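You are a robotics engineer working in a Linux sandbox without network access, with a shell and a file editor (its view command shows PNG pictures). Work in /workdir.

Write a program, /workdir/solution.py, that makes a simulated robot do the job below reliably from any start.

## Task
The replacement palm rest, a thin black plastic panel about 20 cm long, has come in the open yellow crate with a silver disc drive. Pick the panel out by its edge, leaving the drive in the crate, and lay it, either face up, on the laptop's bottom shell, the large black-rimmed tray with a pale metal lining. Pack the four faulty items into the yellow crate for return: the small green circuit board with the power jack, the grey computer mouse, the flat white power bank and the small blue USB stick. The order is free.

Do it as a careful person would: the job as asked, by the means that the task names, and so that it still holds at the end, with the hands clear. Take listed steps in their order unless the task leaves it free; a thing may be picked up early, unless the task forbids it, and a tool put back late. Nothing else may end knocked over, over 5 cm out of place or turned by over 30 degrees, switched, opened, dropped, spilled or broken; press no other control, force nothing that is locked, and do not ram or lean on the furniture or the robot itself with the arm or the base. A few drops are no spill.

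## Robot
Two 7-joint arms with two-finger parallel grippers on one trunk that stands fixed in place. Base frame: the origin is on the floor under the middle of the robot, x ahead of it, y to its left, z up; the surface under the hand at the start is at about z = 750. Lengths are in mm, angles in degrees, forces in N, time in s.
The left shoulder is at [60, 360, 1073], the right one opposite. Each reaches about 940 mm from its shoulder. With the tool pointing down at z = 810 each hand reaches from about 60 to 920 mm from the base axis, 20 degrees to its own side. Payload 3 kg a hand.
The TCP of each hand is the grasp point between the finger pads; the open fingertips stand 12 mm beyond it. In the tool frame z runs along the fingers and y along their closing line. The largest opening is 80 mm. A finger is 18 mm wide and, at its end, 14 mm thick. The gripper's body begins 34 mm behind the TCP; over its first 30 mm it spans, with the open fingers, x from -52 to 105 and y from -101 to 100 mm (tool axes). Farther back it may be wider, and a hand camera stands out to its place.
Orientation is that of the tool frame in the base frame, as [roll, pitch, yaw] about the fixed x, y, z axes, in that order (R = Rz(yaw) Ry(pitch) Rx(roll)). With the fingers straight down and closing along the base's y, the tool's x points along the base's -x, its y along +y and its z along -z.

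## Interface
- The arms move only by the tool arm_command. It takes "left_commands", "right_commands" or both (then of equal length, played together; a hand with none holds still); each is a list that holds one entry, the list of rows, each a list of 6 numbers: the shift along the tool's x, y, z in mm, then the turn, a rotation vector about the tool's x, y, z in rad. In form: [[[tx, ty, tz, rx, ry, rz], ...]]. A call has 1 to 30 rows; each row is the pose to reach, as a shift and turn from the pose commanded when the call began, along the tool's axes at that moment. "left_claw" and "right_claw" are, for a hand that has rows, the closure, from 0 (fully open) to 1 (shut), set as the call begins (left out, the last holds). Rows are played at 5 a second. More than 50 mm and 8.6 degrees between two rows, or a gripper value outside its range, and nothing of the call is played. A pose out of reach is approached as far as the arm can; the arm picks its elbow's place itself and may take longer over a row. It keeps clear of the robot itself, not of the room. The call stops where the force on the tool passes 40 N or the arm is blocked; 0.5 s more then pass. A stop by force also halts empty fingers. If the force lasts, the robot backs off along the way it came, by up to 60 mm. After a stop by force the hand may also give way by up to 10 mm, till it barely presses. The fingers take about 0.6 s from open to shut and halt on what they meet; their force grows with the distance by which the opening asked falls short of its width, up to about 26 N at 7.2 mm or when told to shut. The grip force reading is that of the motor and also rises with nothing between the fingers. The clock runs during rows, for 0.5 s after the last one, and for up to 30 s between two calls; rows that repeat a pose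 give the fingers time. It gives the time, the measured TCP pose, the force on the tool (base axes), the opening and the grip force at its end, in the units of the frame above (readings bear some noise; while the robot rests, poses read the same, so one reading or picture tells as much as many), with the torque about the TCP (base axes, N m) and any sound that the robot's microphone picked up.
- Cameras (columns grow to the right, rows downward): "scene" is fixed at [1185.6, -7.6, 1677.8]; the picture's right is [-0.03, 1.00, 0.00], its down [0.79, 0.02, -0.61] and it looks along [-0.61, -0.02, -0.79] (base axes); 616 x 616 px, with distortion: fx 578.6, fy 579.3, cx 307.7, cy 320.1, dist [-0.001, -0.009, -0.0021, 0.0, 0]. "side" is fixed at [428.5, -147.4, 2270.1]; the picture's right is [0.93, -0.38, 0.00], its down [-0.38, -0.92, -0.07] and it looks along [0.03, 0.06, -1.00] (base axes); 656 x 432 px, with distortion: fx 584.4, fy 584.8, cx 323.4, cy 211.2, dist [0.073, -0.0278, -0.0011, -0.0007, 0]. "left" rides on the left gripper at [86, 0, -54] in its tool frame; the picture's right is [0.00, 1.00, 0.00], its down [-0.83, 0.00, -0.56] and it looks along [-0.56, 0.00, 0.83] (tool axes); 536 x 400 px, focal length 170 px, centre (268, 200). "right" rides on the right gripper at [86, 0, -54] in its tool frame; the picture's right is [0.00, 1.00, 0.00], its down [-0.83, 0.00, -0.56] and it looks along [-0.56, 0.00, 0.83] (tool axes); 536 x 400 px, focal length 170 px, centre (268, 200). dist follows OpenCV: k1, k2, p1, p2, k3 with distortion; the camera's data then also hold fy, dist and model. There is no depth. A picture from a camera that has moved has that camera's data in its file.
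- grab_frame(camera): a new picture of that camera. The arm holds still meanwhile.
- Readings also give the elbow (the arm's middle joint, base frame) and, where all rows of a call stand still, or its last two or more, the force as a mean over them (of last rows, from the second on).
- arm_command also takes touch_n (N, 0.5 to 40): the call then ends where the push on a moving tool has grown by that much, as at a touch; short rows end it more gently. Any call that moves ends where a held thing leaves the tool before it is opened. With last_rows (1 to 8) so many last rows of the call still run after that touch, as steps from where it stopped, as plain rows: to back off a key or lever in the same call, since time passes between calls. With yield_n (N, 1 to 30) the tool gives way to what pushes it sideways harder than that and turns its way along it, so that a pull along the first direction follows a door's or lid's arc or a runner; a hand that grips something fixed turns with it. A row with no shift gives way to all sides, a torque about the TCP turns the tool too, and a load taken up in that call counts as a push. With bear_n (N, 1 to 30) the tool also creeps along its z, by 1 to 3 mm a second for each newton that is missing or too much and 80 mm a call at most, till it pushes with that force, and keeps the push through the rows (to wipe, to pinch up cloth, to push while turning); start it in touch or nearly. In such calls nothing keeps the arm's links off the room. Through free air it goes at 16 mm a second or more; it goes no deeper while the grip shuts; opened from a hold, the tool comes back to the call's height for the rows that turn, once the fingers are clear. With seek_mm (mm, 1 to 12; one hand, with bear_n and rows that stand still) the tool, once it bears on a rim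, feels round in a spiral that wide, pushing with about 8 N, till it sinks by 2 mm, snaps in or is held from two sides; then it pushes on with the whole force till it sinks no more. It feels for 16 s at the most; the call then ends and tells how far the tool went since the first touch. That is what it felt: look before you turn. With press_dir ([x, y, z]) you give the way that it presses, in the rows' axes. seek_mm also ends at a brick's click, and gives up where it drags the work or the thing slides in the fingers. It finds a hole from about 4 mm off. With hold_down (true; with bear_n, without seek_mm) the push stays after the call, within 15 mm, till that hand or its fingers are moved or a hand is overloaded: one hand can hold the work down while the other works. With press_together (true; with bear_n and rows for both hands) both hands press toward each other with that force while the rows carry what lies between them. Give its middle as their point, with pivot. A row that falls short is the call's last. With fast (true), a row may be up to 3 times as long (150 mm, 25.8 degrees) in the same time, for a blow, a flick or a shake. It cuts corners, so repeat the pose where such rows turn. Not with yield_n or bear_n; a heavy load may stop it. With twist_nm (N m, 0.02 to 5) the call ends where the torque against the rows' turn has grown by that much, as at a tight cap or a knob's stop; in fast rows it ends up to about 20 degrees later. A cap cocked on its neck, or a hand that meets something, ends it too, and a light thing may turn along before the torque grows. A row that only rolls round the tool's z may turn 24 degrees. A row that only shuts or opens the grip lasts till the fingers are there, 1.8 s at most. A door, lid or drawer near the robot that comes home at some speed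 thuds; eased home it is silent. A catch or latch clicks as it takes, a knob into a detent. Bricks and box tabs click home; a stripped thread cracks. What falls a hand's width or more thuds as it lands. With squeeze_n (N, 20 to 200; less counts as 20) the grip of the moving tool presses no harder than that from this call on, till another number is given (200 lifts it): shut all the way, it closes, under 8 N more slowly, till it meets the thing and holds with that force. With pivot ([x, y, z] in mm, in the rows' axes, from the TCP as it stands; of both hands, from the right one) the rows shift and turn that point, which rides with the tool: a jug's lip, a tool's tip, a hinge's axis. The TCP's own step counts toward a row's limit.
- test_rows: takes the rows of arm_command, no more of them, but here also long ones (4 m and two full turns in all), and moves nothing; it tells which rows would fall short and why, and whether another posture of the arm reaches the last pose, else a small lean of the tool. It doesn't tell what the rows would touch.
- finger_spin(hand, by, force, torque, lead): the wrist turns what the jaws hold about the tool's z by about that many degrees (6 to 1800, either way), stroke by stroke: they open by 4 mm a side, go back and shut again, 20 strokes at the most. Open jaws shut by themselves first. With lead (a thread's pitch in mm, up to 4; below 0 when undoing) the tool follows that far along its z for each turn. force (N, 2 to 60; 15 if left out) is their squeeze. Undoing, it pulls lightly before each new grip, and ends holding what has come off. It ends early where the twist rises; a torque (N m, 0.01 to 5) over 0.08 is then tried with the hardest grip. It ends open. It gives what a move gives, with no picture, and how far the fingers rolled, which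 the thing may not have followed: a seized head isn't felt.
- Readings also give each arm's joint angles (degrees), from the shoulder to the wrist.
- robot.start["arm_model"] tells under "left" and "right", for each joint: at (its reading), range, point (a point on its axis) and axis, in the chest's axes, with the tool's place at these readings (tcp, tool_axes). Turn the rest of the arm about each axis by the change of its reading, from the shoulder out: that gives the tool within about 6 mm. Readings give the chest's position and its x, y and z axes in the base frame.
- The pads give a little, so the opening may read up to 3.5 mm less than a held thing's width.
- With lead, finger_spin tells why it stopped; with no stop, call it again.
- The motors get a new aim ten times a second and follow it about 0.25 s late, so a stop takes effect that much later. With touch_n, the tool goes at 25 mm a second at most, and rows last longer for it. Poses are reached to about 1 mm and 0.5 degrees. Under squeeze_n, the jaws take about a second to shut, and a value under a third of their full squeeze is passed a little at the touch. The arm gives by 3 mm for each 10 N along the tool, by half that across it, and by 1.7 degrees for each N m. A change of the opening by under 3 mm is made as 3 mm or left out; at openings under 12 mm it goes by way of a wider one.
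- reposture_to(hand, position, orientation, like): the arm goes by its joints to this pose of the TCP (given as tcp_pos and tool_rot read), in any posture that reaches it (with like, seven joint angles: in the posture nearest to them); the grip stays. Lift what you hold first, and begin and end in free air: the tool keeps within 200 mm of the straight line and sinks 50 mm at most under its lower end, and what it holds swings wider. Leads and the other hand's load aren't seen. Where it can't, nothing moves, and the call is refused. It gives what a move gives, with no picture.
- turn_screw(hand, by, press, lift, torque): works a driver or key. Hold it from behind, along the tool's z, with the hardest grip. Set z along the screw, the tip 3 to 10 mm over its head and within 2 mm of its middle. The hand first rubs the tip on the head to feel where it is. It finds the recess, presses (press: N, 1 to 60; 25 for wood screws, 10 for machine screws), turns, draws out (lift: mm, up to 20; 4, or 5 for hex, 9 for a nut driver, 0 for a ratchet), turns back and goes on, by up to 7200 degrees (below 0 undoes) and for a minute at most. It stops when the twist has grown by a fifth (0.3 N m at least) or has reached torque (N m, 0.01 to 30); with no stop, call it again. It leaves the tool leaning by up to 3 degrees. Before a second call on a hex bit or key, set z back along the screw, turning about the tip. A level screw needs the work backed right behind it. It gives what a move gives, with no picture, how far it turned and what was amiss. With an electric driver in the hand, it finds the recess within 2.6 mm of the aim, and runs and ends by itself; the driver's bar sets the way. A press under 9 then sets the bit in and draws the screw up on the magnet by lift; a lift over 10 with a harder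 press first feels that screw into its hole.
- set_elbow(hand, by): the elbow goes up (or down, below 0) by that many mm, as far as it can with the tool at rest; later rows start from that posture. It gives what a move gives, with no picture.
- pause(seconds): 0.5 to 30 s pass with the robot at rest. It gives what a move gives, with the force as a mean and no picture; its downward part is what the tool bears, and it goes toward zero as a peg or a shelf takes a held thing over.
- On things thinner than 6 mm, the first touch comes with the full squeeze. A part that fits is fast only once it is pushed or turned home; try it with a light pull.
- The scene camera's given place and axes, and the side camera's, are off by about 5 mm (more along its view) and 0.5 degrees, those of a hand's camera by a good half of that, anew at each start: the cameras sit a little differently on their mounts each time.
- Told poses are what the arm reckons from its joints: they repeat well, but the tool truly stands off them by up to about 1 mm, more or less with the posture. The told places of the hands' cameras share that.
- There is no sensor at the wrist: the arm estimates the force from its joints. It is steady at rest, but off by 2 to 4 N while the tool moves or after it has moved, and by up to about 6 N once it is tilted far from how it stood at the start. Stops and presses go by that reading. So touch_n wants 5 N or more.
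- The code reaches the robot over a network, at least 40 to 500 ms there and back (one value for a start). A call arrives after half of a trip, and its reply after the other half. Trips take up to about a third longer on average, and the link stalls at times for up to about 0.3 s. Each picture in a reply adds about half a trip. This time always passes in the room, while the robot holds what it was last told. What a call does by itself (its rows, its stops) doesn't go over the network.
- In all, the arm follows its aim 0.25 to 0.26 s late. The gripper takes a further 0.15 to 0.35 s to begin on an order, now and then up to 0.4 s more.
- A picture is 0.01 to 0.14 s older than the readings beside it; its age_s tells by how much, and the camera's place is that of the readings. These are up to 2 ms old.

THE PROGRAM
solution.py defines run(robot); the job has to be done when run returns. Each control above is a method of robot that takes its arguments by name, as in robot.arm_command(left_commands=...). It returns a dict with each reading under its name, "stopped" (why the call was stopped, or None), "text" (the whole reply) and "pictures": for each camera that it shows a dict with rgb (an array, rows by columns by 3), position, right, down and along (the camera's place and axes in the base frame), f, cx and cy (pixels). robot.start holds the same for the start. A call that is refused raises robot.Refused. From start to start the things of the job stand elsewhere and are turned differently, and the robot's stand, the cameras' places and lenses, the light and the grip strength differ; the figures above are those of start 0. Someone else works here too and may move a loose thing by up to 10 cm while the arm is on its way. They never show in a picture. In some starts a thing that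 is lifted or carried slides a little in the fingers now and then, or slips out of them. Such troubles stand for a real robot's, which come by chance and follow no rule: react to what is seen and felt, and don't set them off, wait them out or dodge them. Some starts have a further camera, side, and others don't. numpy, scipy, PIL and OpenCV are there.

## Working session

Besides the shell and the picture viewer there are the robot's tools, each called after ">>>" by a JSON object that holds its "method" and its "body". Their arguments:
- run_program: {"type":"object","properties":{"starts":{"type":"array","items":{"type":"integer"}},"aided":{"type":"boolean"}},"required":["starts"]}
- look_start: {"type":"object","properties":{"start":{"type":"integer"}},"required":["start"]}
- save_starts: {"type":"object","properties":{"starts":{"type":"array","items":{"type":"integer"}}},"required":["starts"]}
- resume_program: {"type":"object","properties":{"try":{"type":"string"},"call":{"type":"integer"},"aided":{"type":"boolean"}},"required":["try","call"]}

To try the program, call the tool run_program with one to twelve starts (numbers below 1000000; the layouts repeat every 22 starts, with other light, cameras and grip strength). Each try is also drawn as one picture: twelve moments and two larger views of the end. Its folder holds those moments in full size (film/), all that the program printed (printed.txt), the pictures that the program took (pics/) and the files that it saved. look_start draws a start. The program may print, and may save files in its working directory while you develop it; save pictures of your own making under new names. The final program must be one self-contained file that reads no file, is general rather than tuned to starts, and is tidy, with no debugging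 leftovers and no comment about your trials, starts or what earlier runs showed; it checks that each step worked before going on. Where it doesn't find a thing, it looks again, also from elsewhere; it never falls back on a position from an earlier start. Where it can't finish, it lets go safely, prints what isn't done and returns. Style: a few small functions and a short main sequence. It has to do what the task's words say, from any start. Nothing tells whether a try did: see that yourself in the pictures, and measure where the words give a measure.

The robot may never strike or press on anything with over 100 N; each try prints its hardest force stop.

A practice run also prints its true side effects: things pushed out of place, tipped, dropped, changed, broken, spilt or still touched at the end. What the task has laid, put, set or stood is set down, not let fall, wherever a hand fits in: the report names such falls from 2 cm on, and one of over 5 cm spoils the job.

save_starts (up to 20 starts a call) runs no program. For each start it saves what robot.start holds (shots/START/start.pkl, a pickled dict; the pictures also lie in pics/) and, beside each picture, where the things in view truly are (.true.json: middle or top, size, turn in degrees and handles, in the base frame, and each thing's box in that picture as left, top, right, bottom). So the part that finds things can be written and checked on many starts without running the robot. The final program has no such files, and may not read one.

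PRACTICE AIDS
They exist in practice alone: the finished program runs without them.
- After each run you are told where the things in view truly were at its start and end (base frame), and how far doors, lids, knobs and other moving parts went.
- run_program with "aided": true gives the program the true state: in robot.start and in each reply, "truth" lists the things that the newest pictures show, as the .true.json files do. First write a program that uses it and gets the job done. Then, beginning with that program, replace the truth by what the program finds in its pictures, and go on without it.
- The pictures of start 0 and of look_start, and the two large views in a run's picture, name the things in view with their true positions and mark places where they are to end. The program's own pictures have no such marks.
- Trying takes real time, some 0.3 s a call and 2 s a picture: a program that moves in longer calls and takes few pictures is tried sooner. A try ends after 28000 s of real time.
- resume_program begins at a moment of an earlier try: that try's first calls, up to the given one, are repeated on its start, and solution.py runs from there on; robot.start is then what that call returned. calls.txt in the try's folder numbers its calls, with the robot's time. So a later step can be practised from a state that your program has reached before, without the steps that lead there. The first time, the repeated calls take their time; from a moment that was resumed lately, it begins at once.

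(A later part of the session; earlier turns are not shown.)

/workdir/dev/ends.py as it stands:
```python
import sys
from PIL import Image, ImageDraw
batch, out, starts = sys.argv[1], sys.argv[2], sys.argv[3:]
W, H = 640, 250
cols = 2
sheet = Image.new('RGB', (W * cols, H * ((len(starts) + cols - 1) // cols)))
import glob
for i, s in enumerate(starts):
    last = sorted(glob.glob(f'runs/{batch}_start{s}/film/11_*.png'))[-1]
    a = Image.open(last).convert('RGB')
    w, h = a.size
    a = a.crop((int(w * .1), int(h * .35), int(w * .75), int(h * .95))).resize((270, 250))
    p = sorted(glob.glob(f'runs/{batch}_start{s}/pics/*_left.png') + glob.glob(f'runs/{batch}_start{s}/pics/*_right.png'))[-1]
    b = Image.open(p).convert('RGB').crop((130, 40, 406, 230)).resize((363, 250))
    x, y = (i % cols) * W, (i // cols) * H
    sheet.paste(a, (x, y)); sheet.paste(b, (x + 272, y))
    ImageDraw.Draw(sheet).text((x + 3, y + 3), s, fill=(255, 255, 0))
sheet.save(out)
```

View /workdir/runs/045_start230/film/00_0s.png

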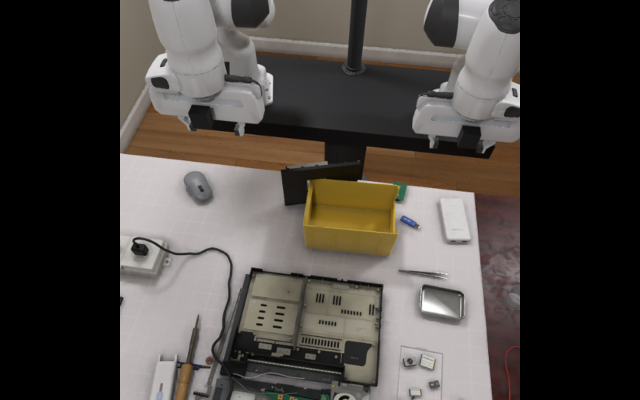

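```bash
cd /workdir; cat src/f_panel.py src/h_main.py
```

```text
# ---------------------------------------------------------------- what is known of the bench

@dataclass
class Scene:
    """Where things were last seen: the crate, the panel and the drive on that; flat things by their shape;
    and what is in or beside the crate, as solids in its frame."""
    crate: np.ndarray = None
    panel: np.ndarray = None
    drive: np.ndarray = None
    places: dict = field(default_factory=dict)
    packed: dict = field(default_factory=dict)
    beside: list = field(default_factory=list)
    panel_taken: bool = False

    def walls(self):
        return [block(low, high, self.crate) for low, high in CRATE_WALLS + self.beside]

    def solids(self, but=None):
        return [BENCH, *self.walls(), *(shape.solid(T) for shape, T in self.places.items() if shape is not but)]

    def clutter(self):
        """The part of the bench level with the shell, where tools and parts stand about."""
        return [block([T[0, 3] - 165, -1500, TABLE], [1500, 1500, TABLE + 47]) for shape, T in self.places.items() if shape is SHELL]

    def gap(self, points):
        """How far each point is from the crate's walls, as seen from above."""
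        return np.min([norm((abs(apply(inv(T), points)) - half)[..., :2].clip(0), axis=-1) for T, half in self.walls()], 0)

    def in_crate(self, points):
        return np.all(abs(apply(inv(self.crate), points))[..., :2] < [CRATE_X, CRATE_Y], -1)

    def outside(self, points):
        return ~self.in_crate(points)

    def panel_is_laid(self):
        return abs(self.panel[2, 2]) > 0.98 and np.all(abs(offset(self.places[SHELL], self.panel)[:3]) < [62, 35, 60])


# ---------------------------------------------------------------- the panel

# A frame on each edge of the panel, x pointing out and z out of the lipped face; then the same from the plain face.
# Along the first stands a row of clips, which the drive can't slide over.
EDGES = spin(Z, 90.0 * np.arange(4)) @ shift([PANEL_X, PANEL_Y] * 2)
EDGES = np.concatenate([EDGES, EDGES @ shift(z=PANEL_THICK) @ spin(X, 180)])
# Across the crate, height and tilt of the panel's lower edge, as the drive is eased down the far wall to the floor.
RAMP = np.array([(59, 150, 0), (59, 120, 8), (59, 100, 14), (58, 86, 20), (54, 60, 33), (49, 35, 46), (42, 10, 56), (0, 7, 70), (-40, 7, 80), (-40, 150, 80)])
# The same for first shoving the foot of a drive that already stands in the crate to the far wall.
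SHOVE = (50, 7, 52)
# The strips between the panel's window and its edges that the fingers can span: direction, middle and width.
STRIPS = np.array([(0, 63, -11, 51), (180, 58, 11, 61), (270, 68, 5, 66)])
PANEL_OPENING, SHELL_FLOOR, CARRY = 32, 22, 1100
SHELL_PARTS = [([-168, -118, 0], [168, 118, SHELL_FLOOR]), *(([x, -118, 0], [x + 6, 118, 35]) for x in (-168, 162)),
               *(([-168, y, 0], [168, y + 6, 35]) for y in (-118, 112))]


def ramp(crate, edge, wall, keys=RAMP, swing=0):
    """The panel's poses on the ramp; with a swing it starts out turned toward one end of the crate, to spare the arm's reach."""
    across, height, tilt = keys.T
    skew = np.interp(tilt, [0, 25], [swing, 0])
    foot = shift(across - 1.5 * abs(skew), -swing * (edge % 2), height + 0.6 * abs(skew)) @ spin(Z, skew) @ spin(Y, tilt)
    return crate @ spin(Z, wall) @ foot @ inv(EDGES[edge])


def way_out(keys, edge):
    """The last of the ramp's poses; over the lipped edge the panel leaves corner last, to pass the drive's eject button."""
    if edge % 4 != 1:
        return [*keys]
    corner = pose([*PANEL_OUTLINE[2], 0])
    askew = shift(6) @ corner @ spin(Z, -14) @ inv(corner)
    return [*keys[:-1], shift(z=30) @ keys[-2] @ askew, keys[-1] @ askew]


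def panel_routes(scene):
    """Ways to take the panel away and leave the drive: each as the panel's key poses and a cost."""
    crate, panel = scene.crate, scene.panel
    edges = inv(crate) @ panel @ EDGES
    upward = np.nonzero(edges[:, 2, 2] > 0)[0]
    if abs(panel[2, 2]) > 0.9:
        if scene.drive is None:
            return [([panel, shift(z=60) @ panel], 0)]
        routes = []
        for edge, wall, swing, lift in itertools.product(upward[upward > 0], (0, 180), (0, -18, 18), (22, 70, 120)):
            keys, lifted = way_out(ramp(crate, edge, wall, swing=swing), edge), shift(z=lift) @ panel
            cost = 0.08 * lift + 0.03 * norm(offset(panel, keys[0])[3:]) + (3, 6, 3, 0)[edge % 4] + 0.4 * abs(swing)
            if clearance(path_through(keys, 20, 6), PANEL, scene.walls()).min() > 2:
                routes.append(([panel, lifted, raised(keys[0], lifted[2, 3]), *keys], cost))
        return routes
    edge = upward[edges[upward, 2, 3].argmin()]
    foot, wall = edges[edge, :3, 3], 180 * (edges[edge, 0, 0] < 0)
    if scene.in_crate(apply(crate, foot)):
        keys = RAMP[-2:].copy() if scene.drive is None else np.vstack([SHOVE, RAMP[-3:]])
        keys[:, 1] = keys[:, 1].clip(foot[2])
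        return [([panel, shift(z=3) @ panel, *way_out(ramp(crate, edge, wall, keys), edge)], 0)]
    slope = -(crate @ edges[edge])[:3, 0]
    return [([panel, pose(10 * unit(slope + Z)) @ panel, pose(160 / slope[2] * slope) @ panel], 0)]


def panel_grips():
    """Pinches all round the panel's edge, as tool poses in its frame, and their costs."""
    edge, along, angle, depth, roll = combinations(range(4), np.arange(-90, 91, 15), np.arange(-60, 61, 10), [11, 20], [-90, 90])
    grips = EDGES[edge.astype(int)] @ shift(-depth, along, PANEL_THICK / 2) @ spin(Z, angle) @ spin(Y, -90) @ spin(Z, roll)
    pads = np.float32(apply(grips, [[-8, 0, -2], [8, 0, -2], [0, 0, 10]])[..., :2])
    inside = np.array([[cv2.pointPolygonTest(np.float32(PANEL_OUTLINE), point, True) for point in pad] for pad in pads]).min(1)
    good = (inside > 3) & (clearance(grips, hand(PANEL_OPENING), PANEL) > 5)
    return grips[good], (0.06 * abs(along) + 0.08 * abs(angle) + 0.5 * (9 - inside).clip(0) + 0.3 * (depth - 11))[good]


def panel_paths(scene, grips):
    """Tool paths that come down beside the panel, pinch it and take it away, with their costs and the numbers of their grips."""
    near = scene.panel @ grips @ shift(z=-40)
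    inward = np.concatenate([raised(near, HIGH)[:, None], blend(raised(near, HIGH), near, 8), blend(near, scene.panel @ grips, 3)], 1)
    load = [] if scene.drive is None else [DRIVE.solid(scene.drive)]
    way_in = clearance(inward, hand(PANEL_OPENING - 4), scene.solids() + load).min(1)
    paths, costs, holds = [], [], []
    for keys, cost in panel_routes(scene):
        outward, room = path_through(keys, 25, 8)[None] @ grips[:, None], way_in.copy()
        for poses in outward.swapaxes(0, 1)[::-1]:
            free = room > 2
            room[free] = np.minimum(room[free], clearance(poses[free], hand(PANEL_THICK), scene.solids()))
        for n in np.nonzero(room > 2)[0]:
            paths.append(np.concatenate([inward[n], outward[n]]))
            costs.append(cost + 1.5 * (10 - min(room[n], 10)))
            holds.append(n)
    return paths, costs, holds


def lay_paths(scene, grip):
    """Tool paths that stand the panel's far edge on the shell, lower its near edge on the open lower finger
    and draw that out, ever steeper; and their costs."""
    far = (EDGES[:4, :3, 0] @ grip[:3, 2]).argmax()
    face, yaw, aside, tilt, skew = combinations([0, 4], [0, 90, 180, 270], [0, -45, 45], [30, 40], [0, -25, 25])
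    depth, held = 2 * (PANEL_X, PANEL_Y)[far % 2], inv(EDGES[far + face.astype(int)]) @ grip
    foot, down = scene.places[SHELL] @ shift(aside, 0, SHELL_FLOOR) @ spin(Z, yaw) @ shift(depth / 2 - 4), -np.sign(held[:, 2, 1])
    standing, tip = foot @ spin(Y, tilt) @ held, shift(0, 40 * down, 12)
    low, out = (foot @ shift(under - depth, held[:, 1, 3].clip(-70, 70), 25) @ spin(Z, skew) @ spin(Y, 90 + pitch) @ spin(Z, -90 * down)
                for under, pitch in ((18, 55), (-22, 78)))
    way_down = np.concatenate([raised(standing, CARRY)[:, None], blend(raised(standing, CARRY), standing, 10)], 1)
    release = np.concatenate([blend(standing @ tip, low, 8), blend(low, out, 4), blend(out, shift(z=70) @ out, 2)], 1) @ inv(tip)[:, None]
    room = np.minimum(clearance(way_down, hand(PANEL_THICK), scene.solids()).min(1), clearance(release, hand(80), scene.solids(but=SHELL)).min(1))
    costs = 0.22 * abs(aside) + 0.3 * (tilt - 30) + 2 * (yaw % 180 > 0) + 0.15 * abs(skew) + (15 - room).clip(0)
    return np.concatenate([way_down, release], 1), np.where(room > 3, costs, np.inf)


def take_panel(arms, scene):
    """Pinch the panel's edge so that it can be laid down later, and take it away from the crate and the drive; gives the arm and its grip."""
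    @functools.cache
    def laying(arm, hold):
        ways = best_ways([arm], *lay_paths(scene, grips[hold]), scene.solids())
        return max(ways[0][0] - 10, 0) if ways else np.inf

    grips, grip_costs = panel_grips()
    paths, costs, holds = panel_paths(scene, grips)
    arm, n = approach(arms, paths, costs + grip_costs[holds], scene.solids(), lambda arm, n: laying(arm, holds[n]))
    path, arm.way_back = paths[n], None
    arm.grip(PANEL_OPENING)
    arm.follow([path[7]])
    if arm.feel(path[8:12:3]):
        raise Setback('something is in the way to the panel')
    if not 5 < arm.grip(0) < 16:
        raise Setback('the fingers missed the panel')
    scene.panel_taken = True
    arm.follow(path[12:], 13, 2.5)
    return arm, grips[holds[n]]


def lay_panel(arm, scene, grip):
    paths, costs = lay_paths(scene, grip)
    path = paths[approach([arm], paths, costs, scene.solids())[1]]
    arm.follow([shift(z=45) @ path[10]])
    arm.feel([shift(z=-4) @ path[10]])
    if arm.width < 5:
        raise Slip('the panel slipped out')
    arm.grip(80)
    arm.follow(path[11:], 8, 3)


def shift_paths(scene):
    """Tool paths that take the lying panel by a strip between its edge and its window and lay it on the shell, near the middle;
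    with their costs and the strip's width."""
    shell, face = scene.places[SHELL], np.sign(scene.panel[2, 2])
    strip, roll, pitch, yaw, aside = combinations(range(3), [90, 270], [-15, 0, 12, 22, 32, 42], range(0, 360, 15), [0, -35, 35])
    side, out, along, widths = STRIPS[strip.astype(int)].T
    grips = shift(out, along * face, 7 * abs(np.sin(np.radians(pitch))) - 3) @ spin(Z, roll) @ DOWN @ spin(Y, pitch) @ shift(z=-12)
    starts = scene.panel @ shift(z=PANEL_THICK / 2) @ spin(Z, side) @ spin(X, 90 - 90 * face) @ grips
    ends, near = shell @ shift(aside, 0, SHELL_FLOOR + 2) @ spin(Z, yaw) @ grips, pose(35 * face * scene.panel[:3, 2]) @ starts
    keys = [raised(near, HOVER), near, starts, shift(z=100) @ starts, shift(z=130) @ ends, shift(z=30) @ ends, ends]
    paths = np.concatenate([keys[0][:, None], *(blend(A, B, 6) for A, B in zip(keys, keys[1:]))], 1)
    room = clearance(paths[:, :-6], hand(80), scene.solids(but=SHELL) + [block(low, high, shell) for low, high in SHELL_PARTS]).min(1)
    costs = 0.3 * widths + 0.15 * abs(pitch) + 0.2 * abs(aside) + 0.6 * abs((yaw + 45) % 90 - 45) + 8 * (yaw % 180 > 0) - 3 * room.clip(None, 6)
    return paths, np.where(room > -5, costs, np.inf), widths


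def shift_panel(arms, scene):
    paths, costs, widths = shift_paths(scene)
    arm, n = approach(arms, paths, costs, scene.solids())
    _, near, start, *carry, end = paths[n][::6]
    arm.follow([near])
    arm.feel([start])
    arm.way_back = paths[n][:11:-1]
    if abs(arm.grip(0) - widths[n]) > 8:
        raise Setback('the fingers missed the panel')
    arm.follow(carry, 20, 5)
    arm.feel([end])
    arm.grip(min(arm.width + 16, 80))
    arm.follow([shift(z=40) @ arm.pose, raised(arm.pose, HOVER)], 20)
    arm.grip(80)


def prop_drive(arms, scene):
    """Where the drive leans on the panel outside the crate, push its foot in so far that the crate's wall will hold it up."""
    x, y, _ = apply(inv(scene.crate), scene.drive[:3, 3])
    wall = scene.crate @ shift(np.sign(x) * CRATE_X, y) @ spin(Z, 180 * (x > 0))
    lean = np.array([20, 15, 10])
    starts, ends = (wall @ shift(-out, 0, 7) @ DOWN @ spin(Y, -lean) @ shift(z=-12) for out in (135, 72))
    tops = raised(starts, HOVER + 50)
    scene.beside = [([np.sign(x) * CRATE_X, y - 75, 0], [np.sign(x) * (CRATE_X + 65), y + 75, CRATE_RIM - 10])]
    arm, n = approach(arms, np.concatenate([tops[:, None], blend(tops, starts, 9), blend(starts, ends, 3)], 1), 3 * (20 - lean), scene.solids())
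    arm.grip(0)
    arm.follow([shift(z=25) @ starts[n]])
    arm.feel([starts[n]])
    arm.feel([ends[n]])
    arm.follow([starts[n], tops[n]], 20)
    arm.grip(80)

# ---------------------------------------------------------------- looking for things

def survey(arms, scene):
    """Look the bench over, calibrating the hand cameras on the way, and note where things seem to be."""
    views = []
    for arm in arms:
        pictures = [arm.robot.start['pictures'][arm.name]]
        for x, y, distance, elevation, azimuth in ((450, 330, 450, 84, 0), (720, 120, 400, 62, -15), (450, 40, 420, 76, -30)):
            aim(arm, [x, arm.side * y, TABLE], distance, elevation, arm.side * azimuth)
            pictures.append(arm.picture())
        arm.mount = camera_mount(pictures)
        views += [View(picture, arm.mount) for picture in pictures[1:]]
    scene.crate, support = find_crate(views)
    if support < 4:
        raise Setback('the crate is not to be seen')
    for shape in (SHELL, *ITEMS):
        plane, span = (shift(780, 0, TABLE), (220, 250)) if shape is SHELL else (shift(480, 0, TABLE), (300, 680))
        place, score = find_shape(views, shape, plane, span, scene.outside)
        if score > 0.8 * shape.sure:
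            scene.places[shape] = place
    place, score = find_shape(views, DRIVE, scene.crate, (260, 300), lambda points: scene.outside(points) & (points[..., 0] < 560))
    if score > 1.7 * DRIVE.sure:
        scene.places[DRIVE] = place


def look(arm, target, distance, elevation, azimuth, shade=1):
    """A list with the view of the target from about there, or an empty one if the arm can't get there."""
    try:
        aim(arm, target, distance, elevation, azimuth)
        return [arm.view(shade)]
    except Setback:
        if arm.state['stopped']:
            raise
        return []


def locate_crate(arms, scene):
    """Find the crate from several sides, and from others if need be; gives the views."""
    for aside in (0, 25, -25):
        views = [view for arm in arms for distance, elevation, azimuth in ((320, 66, 10), (320, 80, -50), (340, 56, -95))
                 for view in look(arm, apply(scene.crate, 100 * Z), distance, elevation, arm.side * azimuth + aside)]
        crate, support = find_crate(views) if len(views) > 1 else (None, 0)
        if support > 8:
            scene.crate = crate
            return views
    raise Setback('the crate is not to be seen')


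def check_crate(arm, scene):
    """Make sure from above that the crate is still in its place; gives the move that corrects that place."""
    crate, support = fit_crate([arm.view()], scene.crate)
    if support > 8 and np.all(abs(offset(scene.crate, crate)) < [10, 12, 1, 1, 1, 4]):
        return blend(scene.crate, crate, 2)[0] @ inv(scene.crate)
    if arm.doubt < 2:
        raise Setback('the crate has moved')
    return np.eye(4)


def upper_face(panel):
    return panel @ (shift(z=PANEL_THICK) if panel[2, 2] > 0 else spin(X, 180))


def locate_panel(arms, scene):
    """Find the panel on, in or at the crate, and the drive on it; tells whether the panel is there."""
    views = locate_crate(arms[::-1], scene)
    panel, support = find_panel(views, scene.crate)
    if abs(panel[2, 2]) < 0.99:
        face = upper_face(panel)
        for arm in arms:
            views += look(arm, face[:3, 3], 280, 58, np.degrees(np.arctan2(-face[1, 2], -face[0, 2])) - 20 * arm.side)
        panel, support = find_panel(views, scene.crate)
    if support < 22 or gap_to_crate(scene.crate, panel[None])[0] > 22:
        return False
    place, score = find_shape(views, DRIVE, upper_face(panel), (50, 50), angles=range(0, 90, 3))
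    scene.panel, scene.drive = panel, place if score > DRIVE.sure else None
    return True


def search(arms, scene, shape, spot):
    """Look at one spot of the bench for a flat thing; gives its likeliest place there, the score and its shape."""
    views = look(arms[int(spot[1] < scene.crate[1, 3])], [*spot, TABLE], 250 + shape.length / 2, 76, 0)
    limit = scene.places[SHELL][0, 3] - 30 if shape in ITEMS and SHELL in scene.places else np.inf
    if not views:
        return None, 0, shape
    return find_lying(views, shape, shift(*spot, TABLE), (200, 200), lambda points: scene.outside(points) & (points[..., 0] < limit))


def locate(arms, scene, shape, expected, looks=9):
    """Look for a flat thing where it was or is expected, and then at ever farther spots; gives the shape it is found in, if any."""
    for lie in (shape, ON_ITS_SIDE.get(shape)):
        expected = scene.places.pop(lie, expected)
    spots = grid([420, 680], [-450, -150, 150, 450]).reshape(-1, 2)
    for spot in [expected[:2, 3], *spots[np.argsort(norm(spots - expected[:2, 3], axis=1))]][:looks]:
        place, score, lie = search(arms, scene, shape, spot)
        if score > 0.6 * shape.sure and norm(place[:2, 3] - spot) > (100 if lie is shape and score > 1.3 * shape.sure else 30):
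            place, score, lie = search(arms, scene, shape, place[:2, 3])
        if score > shape.sure:
            scene.places[lie] = place
            return lie
    return None


def locate_lying_panel(arms, scene, looks):
    """Look for the panel on the shell, then on the bench; unless it lies well, find just how it lies. Tells whether it was seen."""
    if not locate(arms, scene, PALM_REST, scene.places[SHELL], looks):
        return False
    scene.panel, scene.drive = scene.places.pop(PALM_REST), None
    if scene.panel_is_laid():
        return True
    spot, arm = scene.panel[:3, 3], min(arms, key=lambda arm: arm.pose[2, 3])
    views = [view for elevation, azimuth in ((80, 0), (62, -55), (62, 55)) for view in look(arm, spot, 300, elevation, azimuth)]
    scene.panel, support = find_fallen_panel(views, scene.crate, spot[:2]) if len(views) > 1 else (None, 0)
    return support > 35


def see_packed(arms, scene, shape):
    """Look into the crate for a thing, from a second side if need be, and note where it lies; tells whether it is there."""
    arm = min(arms, key=lambda arm: arm.pose[2, 3])
    for azimuth in (np.degrees(np.arctan2(-arm.pose[1, 0], -arm.pose[0, 0])), 0):
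        views = look(arm, apply(scene.crate, [0, -25, 20]), 290, 82, azimuth, CRATE_SHADE)
        finds = [find_lying(views, shape, scene.crate @ shift(z=level), (50, 100)) for level in (4, 20, 40) if views]
        place, score, lie = max(finds, key=lambda find: find[1], default=(None, 0, shape))
        if score > 0.85 * shape.sure:
            place = inv(scene.crate) @ place
            place[2, 3] = level_under(place[:3, 3], scene.packed.values())
            scene.packed[shape] = lie.solid(place)
            return True
    return False


# ---------------------------------------------------------------- the job

def fetch_panel(arms, scene):
    """Take the panel to the shell, after making the drive safe if it leans on the panel outside the crate."""
    outside, lying = scene.outside(scene.panel[:3, 3]), abs(scene.panel[2, 2]) > 0.8
    if outside and lying and scene.drive is None:
        with contextlib.suppress(NoWay):
            return shift_panel(arms, scene)
    if outside and not lying and scene.drive is not None and not scene.beside:
        with contextlib.suppress(NoWay):
            prop_drive(arms, scene)
        if not locate_panel(arms, scene):
            raise Setback('the panel is not to be seen')
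    arm, grip = take_panel(arms, scene)
    lay_panel(arm, scene, grip)


def move_panel(arms, scene):
    """Get the panel onto the shell, from wherever it is by now."""
    if SHELL not in scene.places and not locate(arms, scene, SHELL, shift(300) @ scene.crate):
        raise Setback('the shell is not to be seen')
    if not (scene.panel_taken and locate_lying_panel(arms, scene, 2) or locate_panel(arms, scene) or locate_lying_panel(arms, scene, 9)):
        raise Setback('the panel is not to be seen')
    if not scene.panel_is_laid():
        fetch_panel(arms, scene)
        if not (locate_lying_panel(arms, scene, 1) and scene.panel_is_laid()):
            raise Setback('the panel is not seen lying well on the shell')


def check_drive(arms, scene):
    locate_crate([arms[int(scene.crate[1, 3] < 0)]], scene)
    if not see_packed(arms, scene, DRIVE):
        print('The drive is not seen lying in the crate; it is left where it is.')


def pack(arms, scene, shape):
    """Get a thing into the crate; it may be there already, if it has slipped out over it."""
    if arms[0].doubt:
        locate_crate([min(arms, key=lambda arm: arm.pose[2, 3])], scene)
    if lie := locate(arms, scene, shape, scene.crate):
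        try:
            arm, path = pick(arms, scene, lie)
        except NoWay:
            drag(arms, scene, lie)
            raise Setback(f'the {shape.name} had to be drawn into the open first')
        stow(arm, scene, lie, path)
    if not see_packed(arms, scene, shape):
        raise Setback(f'the {shape.name} is not seen in the crate')


def attempt(job, arms, *details):
    """Try a job several times, with ever more variety in the choice of ways; tells whether it was done."""
    doubts = [0, 1, 1, 1, 8, 16, 24]
    for _ in range(14):
        for arm in arms:
            arm.doubt = doubts[0]
        try:
            job(arms, *details)
            return True
        except Setback as setback:
            print(f'Setback: {setback}')
            doubts = doubts if isinstance(setback, Slip) else doubts[1:]
        for arm in arms:
            with contextlib.suppress(Setback):
                arm.let_go()
        if not doubts:
            break
    return False


def run(robot):
    arms, scene = [Arm(robot, 'left'), Arm(robot, 'right')], Scene()
    arms[0].other, arms[1].other = arms[::-1]
    if not attempt(survey, arms, scene):
        print('Not done: anything, as the crate was not found.')
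        return
    if not attempt(move_panel, arms, scene):
        print('Not done: laying the panel on the shell.')
    attempt(check_drive, arms, scene)
    for shape in ITEMS:
        if not attempt(pack, arms, scene, shape):
            print(f'Not done: packing the {shape.name}.')
    for arm in arms:
        with contextlib.suppress(Setback):
            arm.park()
```

View /workdir/runs/046_start237/film.png

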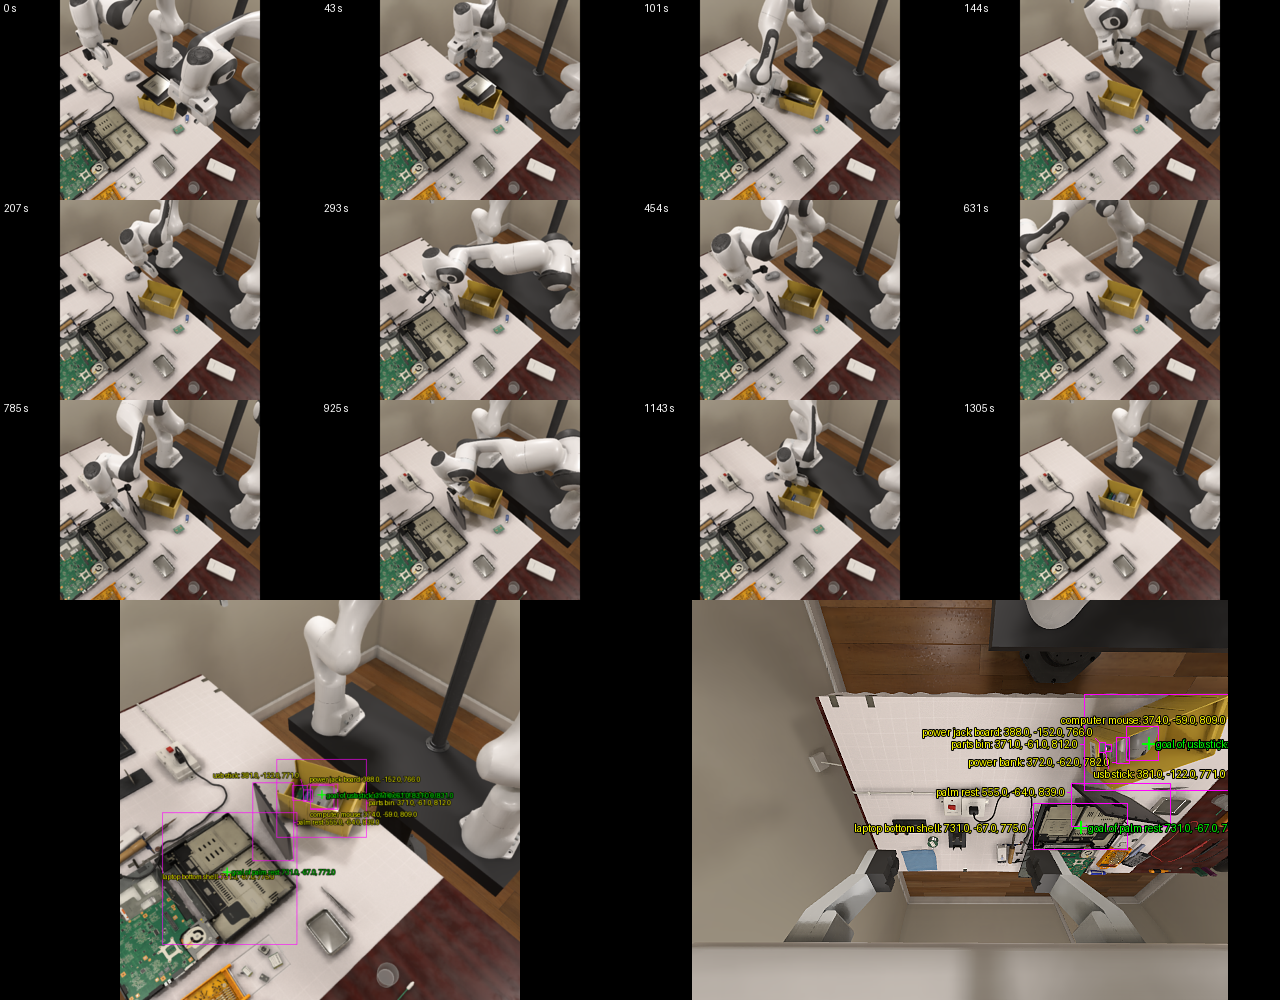

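```bash
cd /workdir; cp solution.py /tmp/final_045.py; rm -rf /tmp/src_045; cp -r src /tmp/src_045; head -75 runs/046_start237/calls.txt | cut -c1-220; python3 dev/ends.py 046 v/ends_c.png 234 235 236 238 239 240 241 242 243
```

```text
1 1.6 s arm_command
2 5.0 s arm_command
3 6.7 s arm_command
4 6.8 s grab_frame
5 9.2 s arm_command
6 9.3 s grab_frame
7 10.4 s arm_command
8 12.5 s arm_command
9 12.6 s grab_frame
10 14.5 s arm_command
11 18.2 s arm_command
12 21.4 s arm_command
13 21.5 s grab_frame
14 24.1 s arm_command
15 24.2 s grab_frame
16 26.2 s arm_command
17 28.2 s arm_command
18 28.3 s grab_frame
19 36.9 s arm_command
20 37.0 s grab_frame
21 38.0 s arm_command
22 40.5 s arm_command
23 40.6 s grab_frame
24 43.0 s arm_command
25 43.3 s grab_frame
26 45.1 s arm_command
27 48.7 s arm_command
28 53.3 s arm_command
29 53.4 s grab_frame
30 54.4 s arm_command
31 56.8 s arm_command
32 57.0 s grab_frame
33 59.4 s arm_command
34 59.5 s grab_frame
35 72.5 s arm_command
36 76.3 s arm_command
37 80.0 s arm_command
38 82.4 s arm_command
39 84.3 s arm_command
40 87.7 s arm_command
41 90.0 s arm_command
42 95.4 s arm_command
43 100.8 s arm_command
44 106.3 s arm_command
45 107.5 s arm_command
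46 109.6 s arm_command
47 111.4 s arm_command
48 114.0 s arm_command
49 117.1 s arm_command
50 117.2 s grab_frame
51 118.7 s arm_command
52 119.9 s arm_command
53 120.0 s grab_frame
54 121.6 s arm_command
55 124.3 s arm_command
56 124.5 s grab_frame
57 125.5 s arm_command
58 127.9 s arm_command
59 128.1 s grab_frame
60 130.6 s arm_command
61 130.8 s grab_frame
62 132.6 s arm_command
63 136.0 s arm_command
64 140.6 s arm_command
65 140.7 s grab_frame
66 142.1 s arm_command
67 144.2 s reposture_to
68 145.2 s arm_command
69 145.3 s grab_frame
70 147.7 s arm_command
71 147.9 s grab_frame
72 154.3 s arm_command
73 154.5 s grab_frame
74 156.7 s arm_command
75 160.0 s arm_command
```

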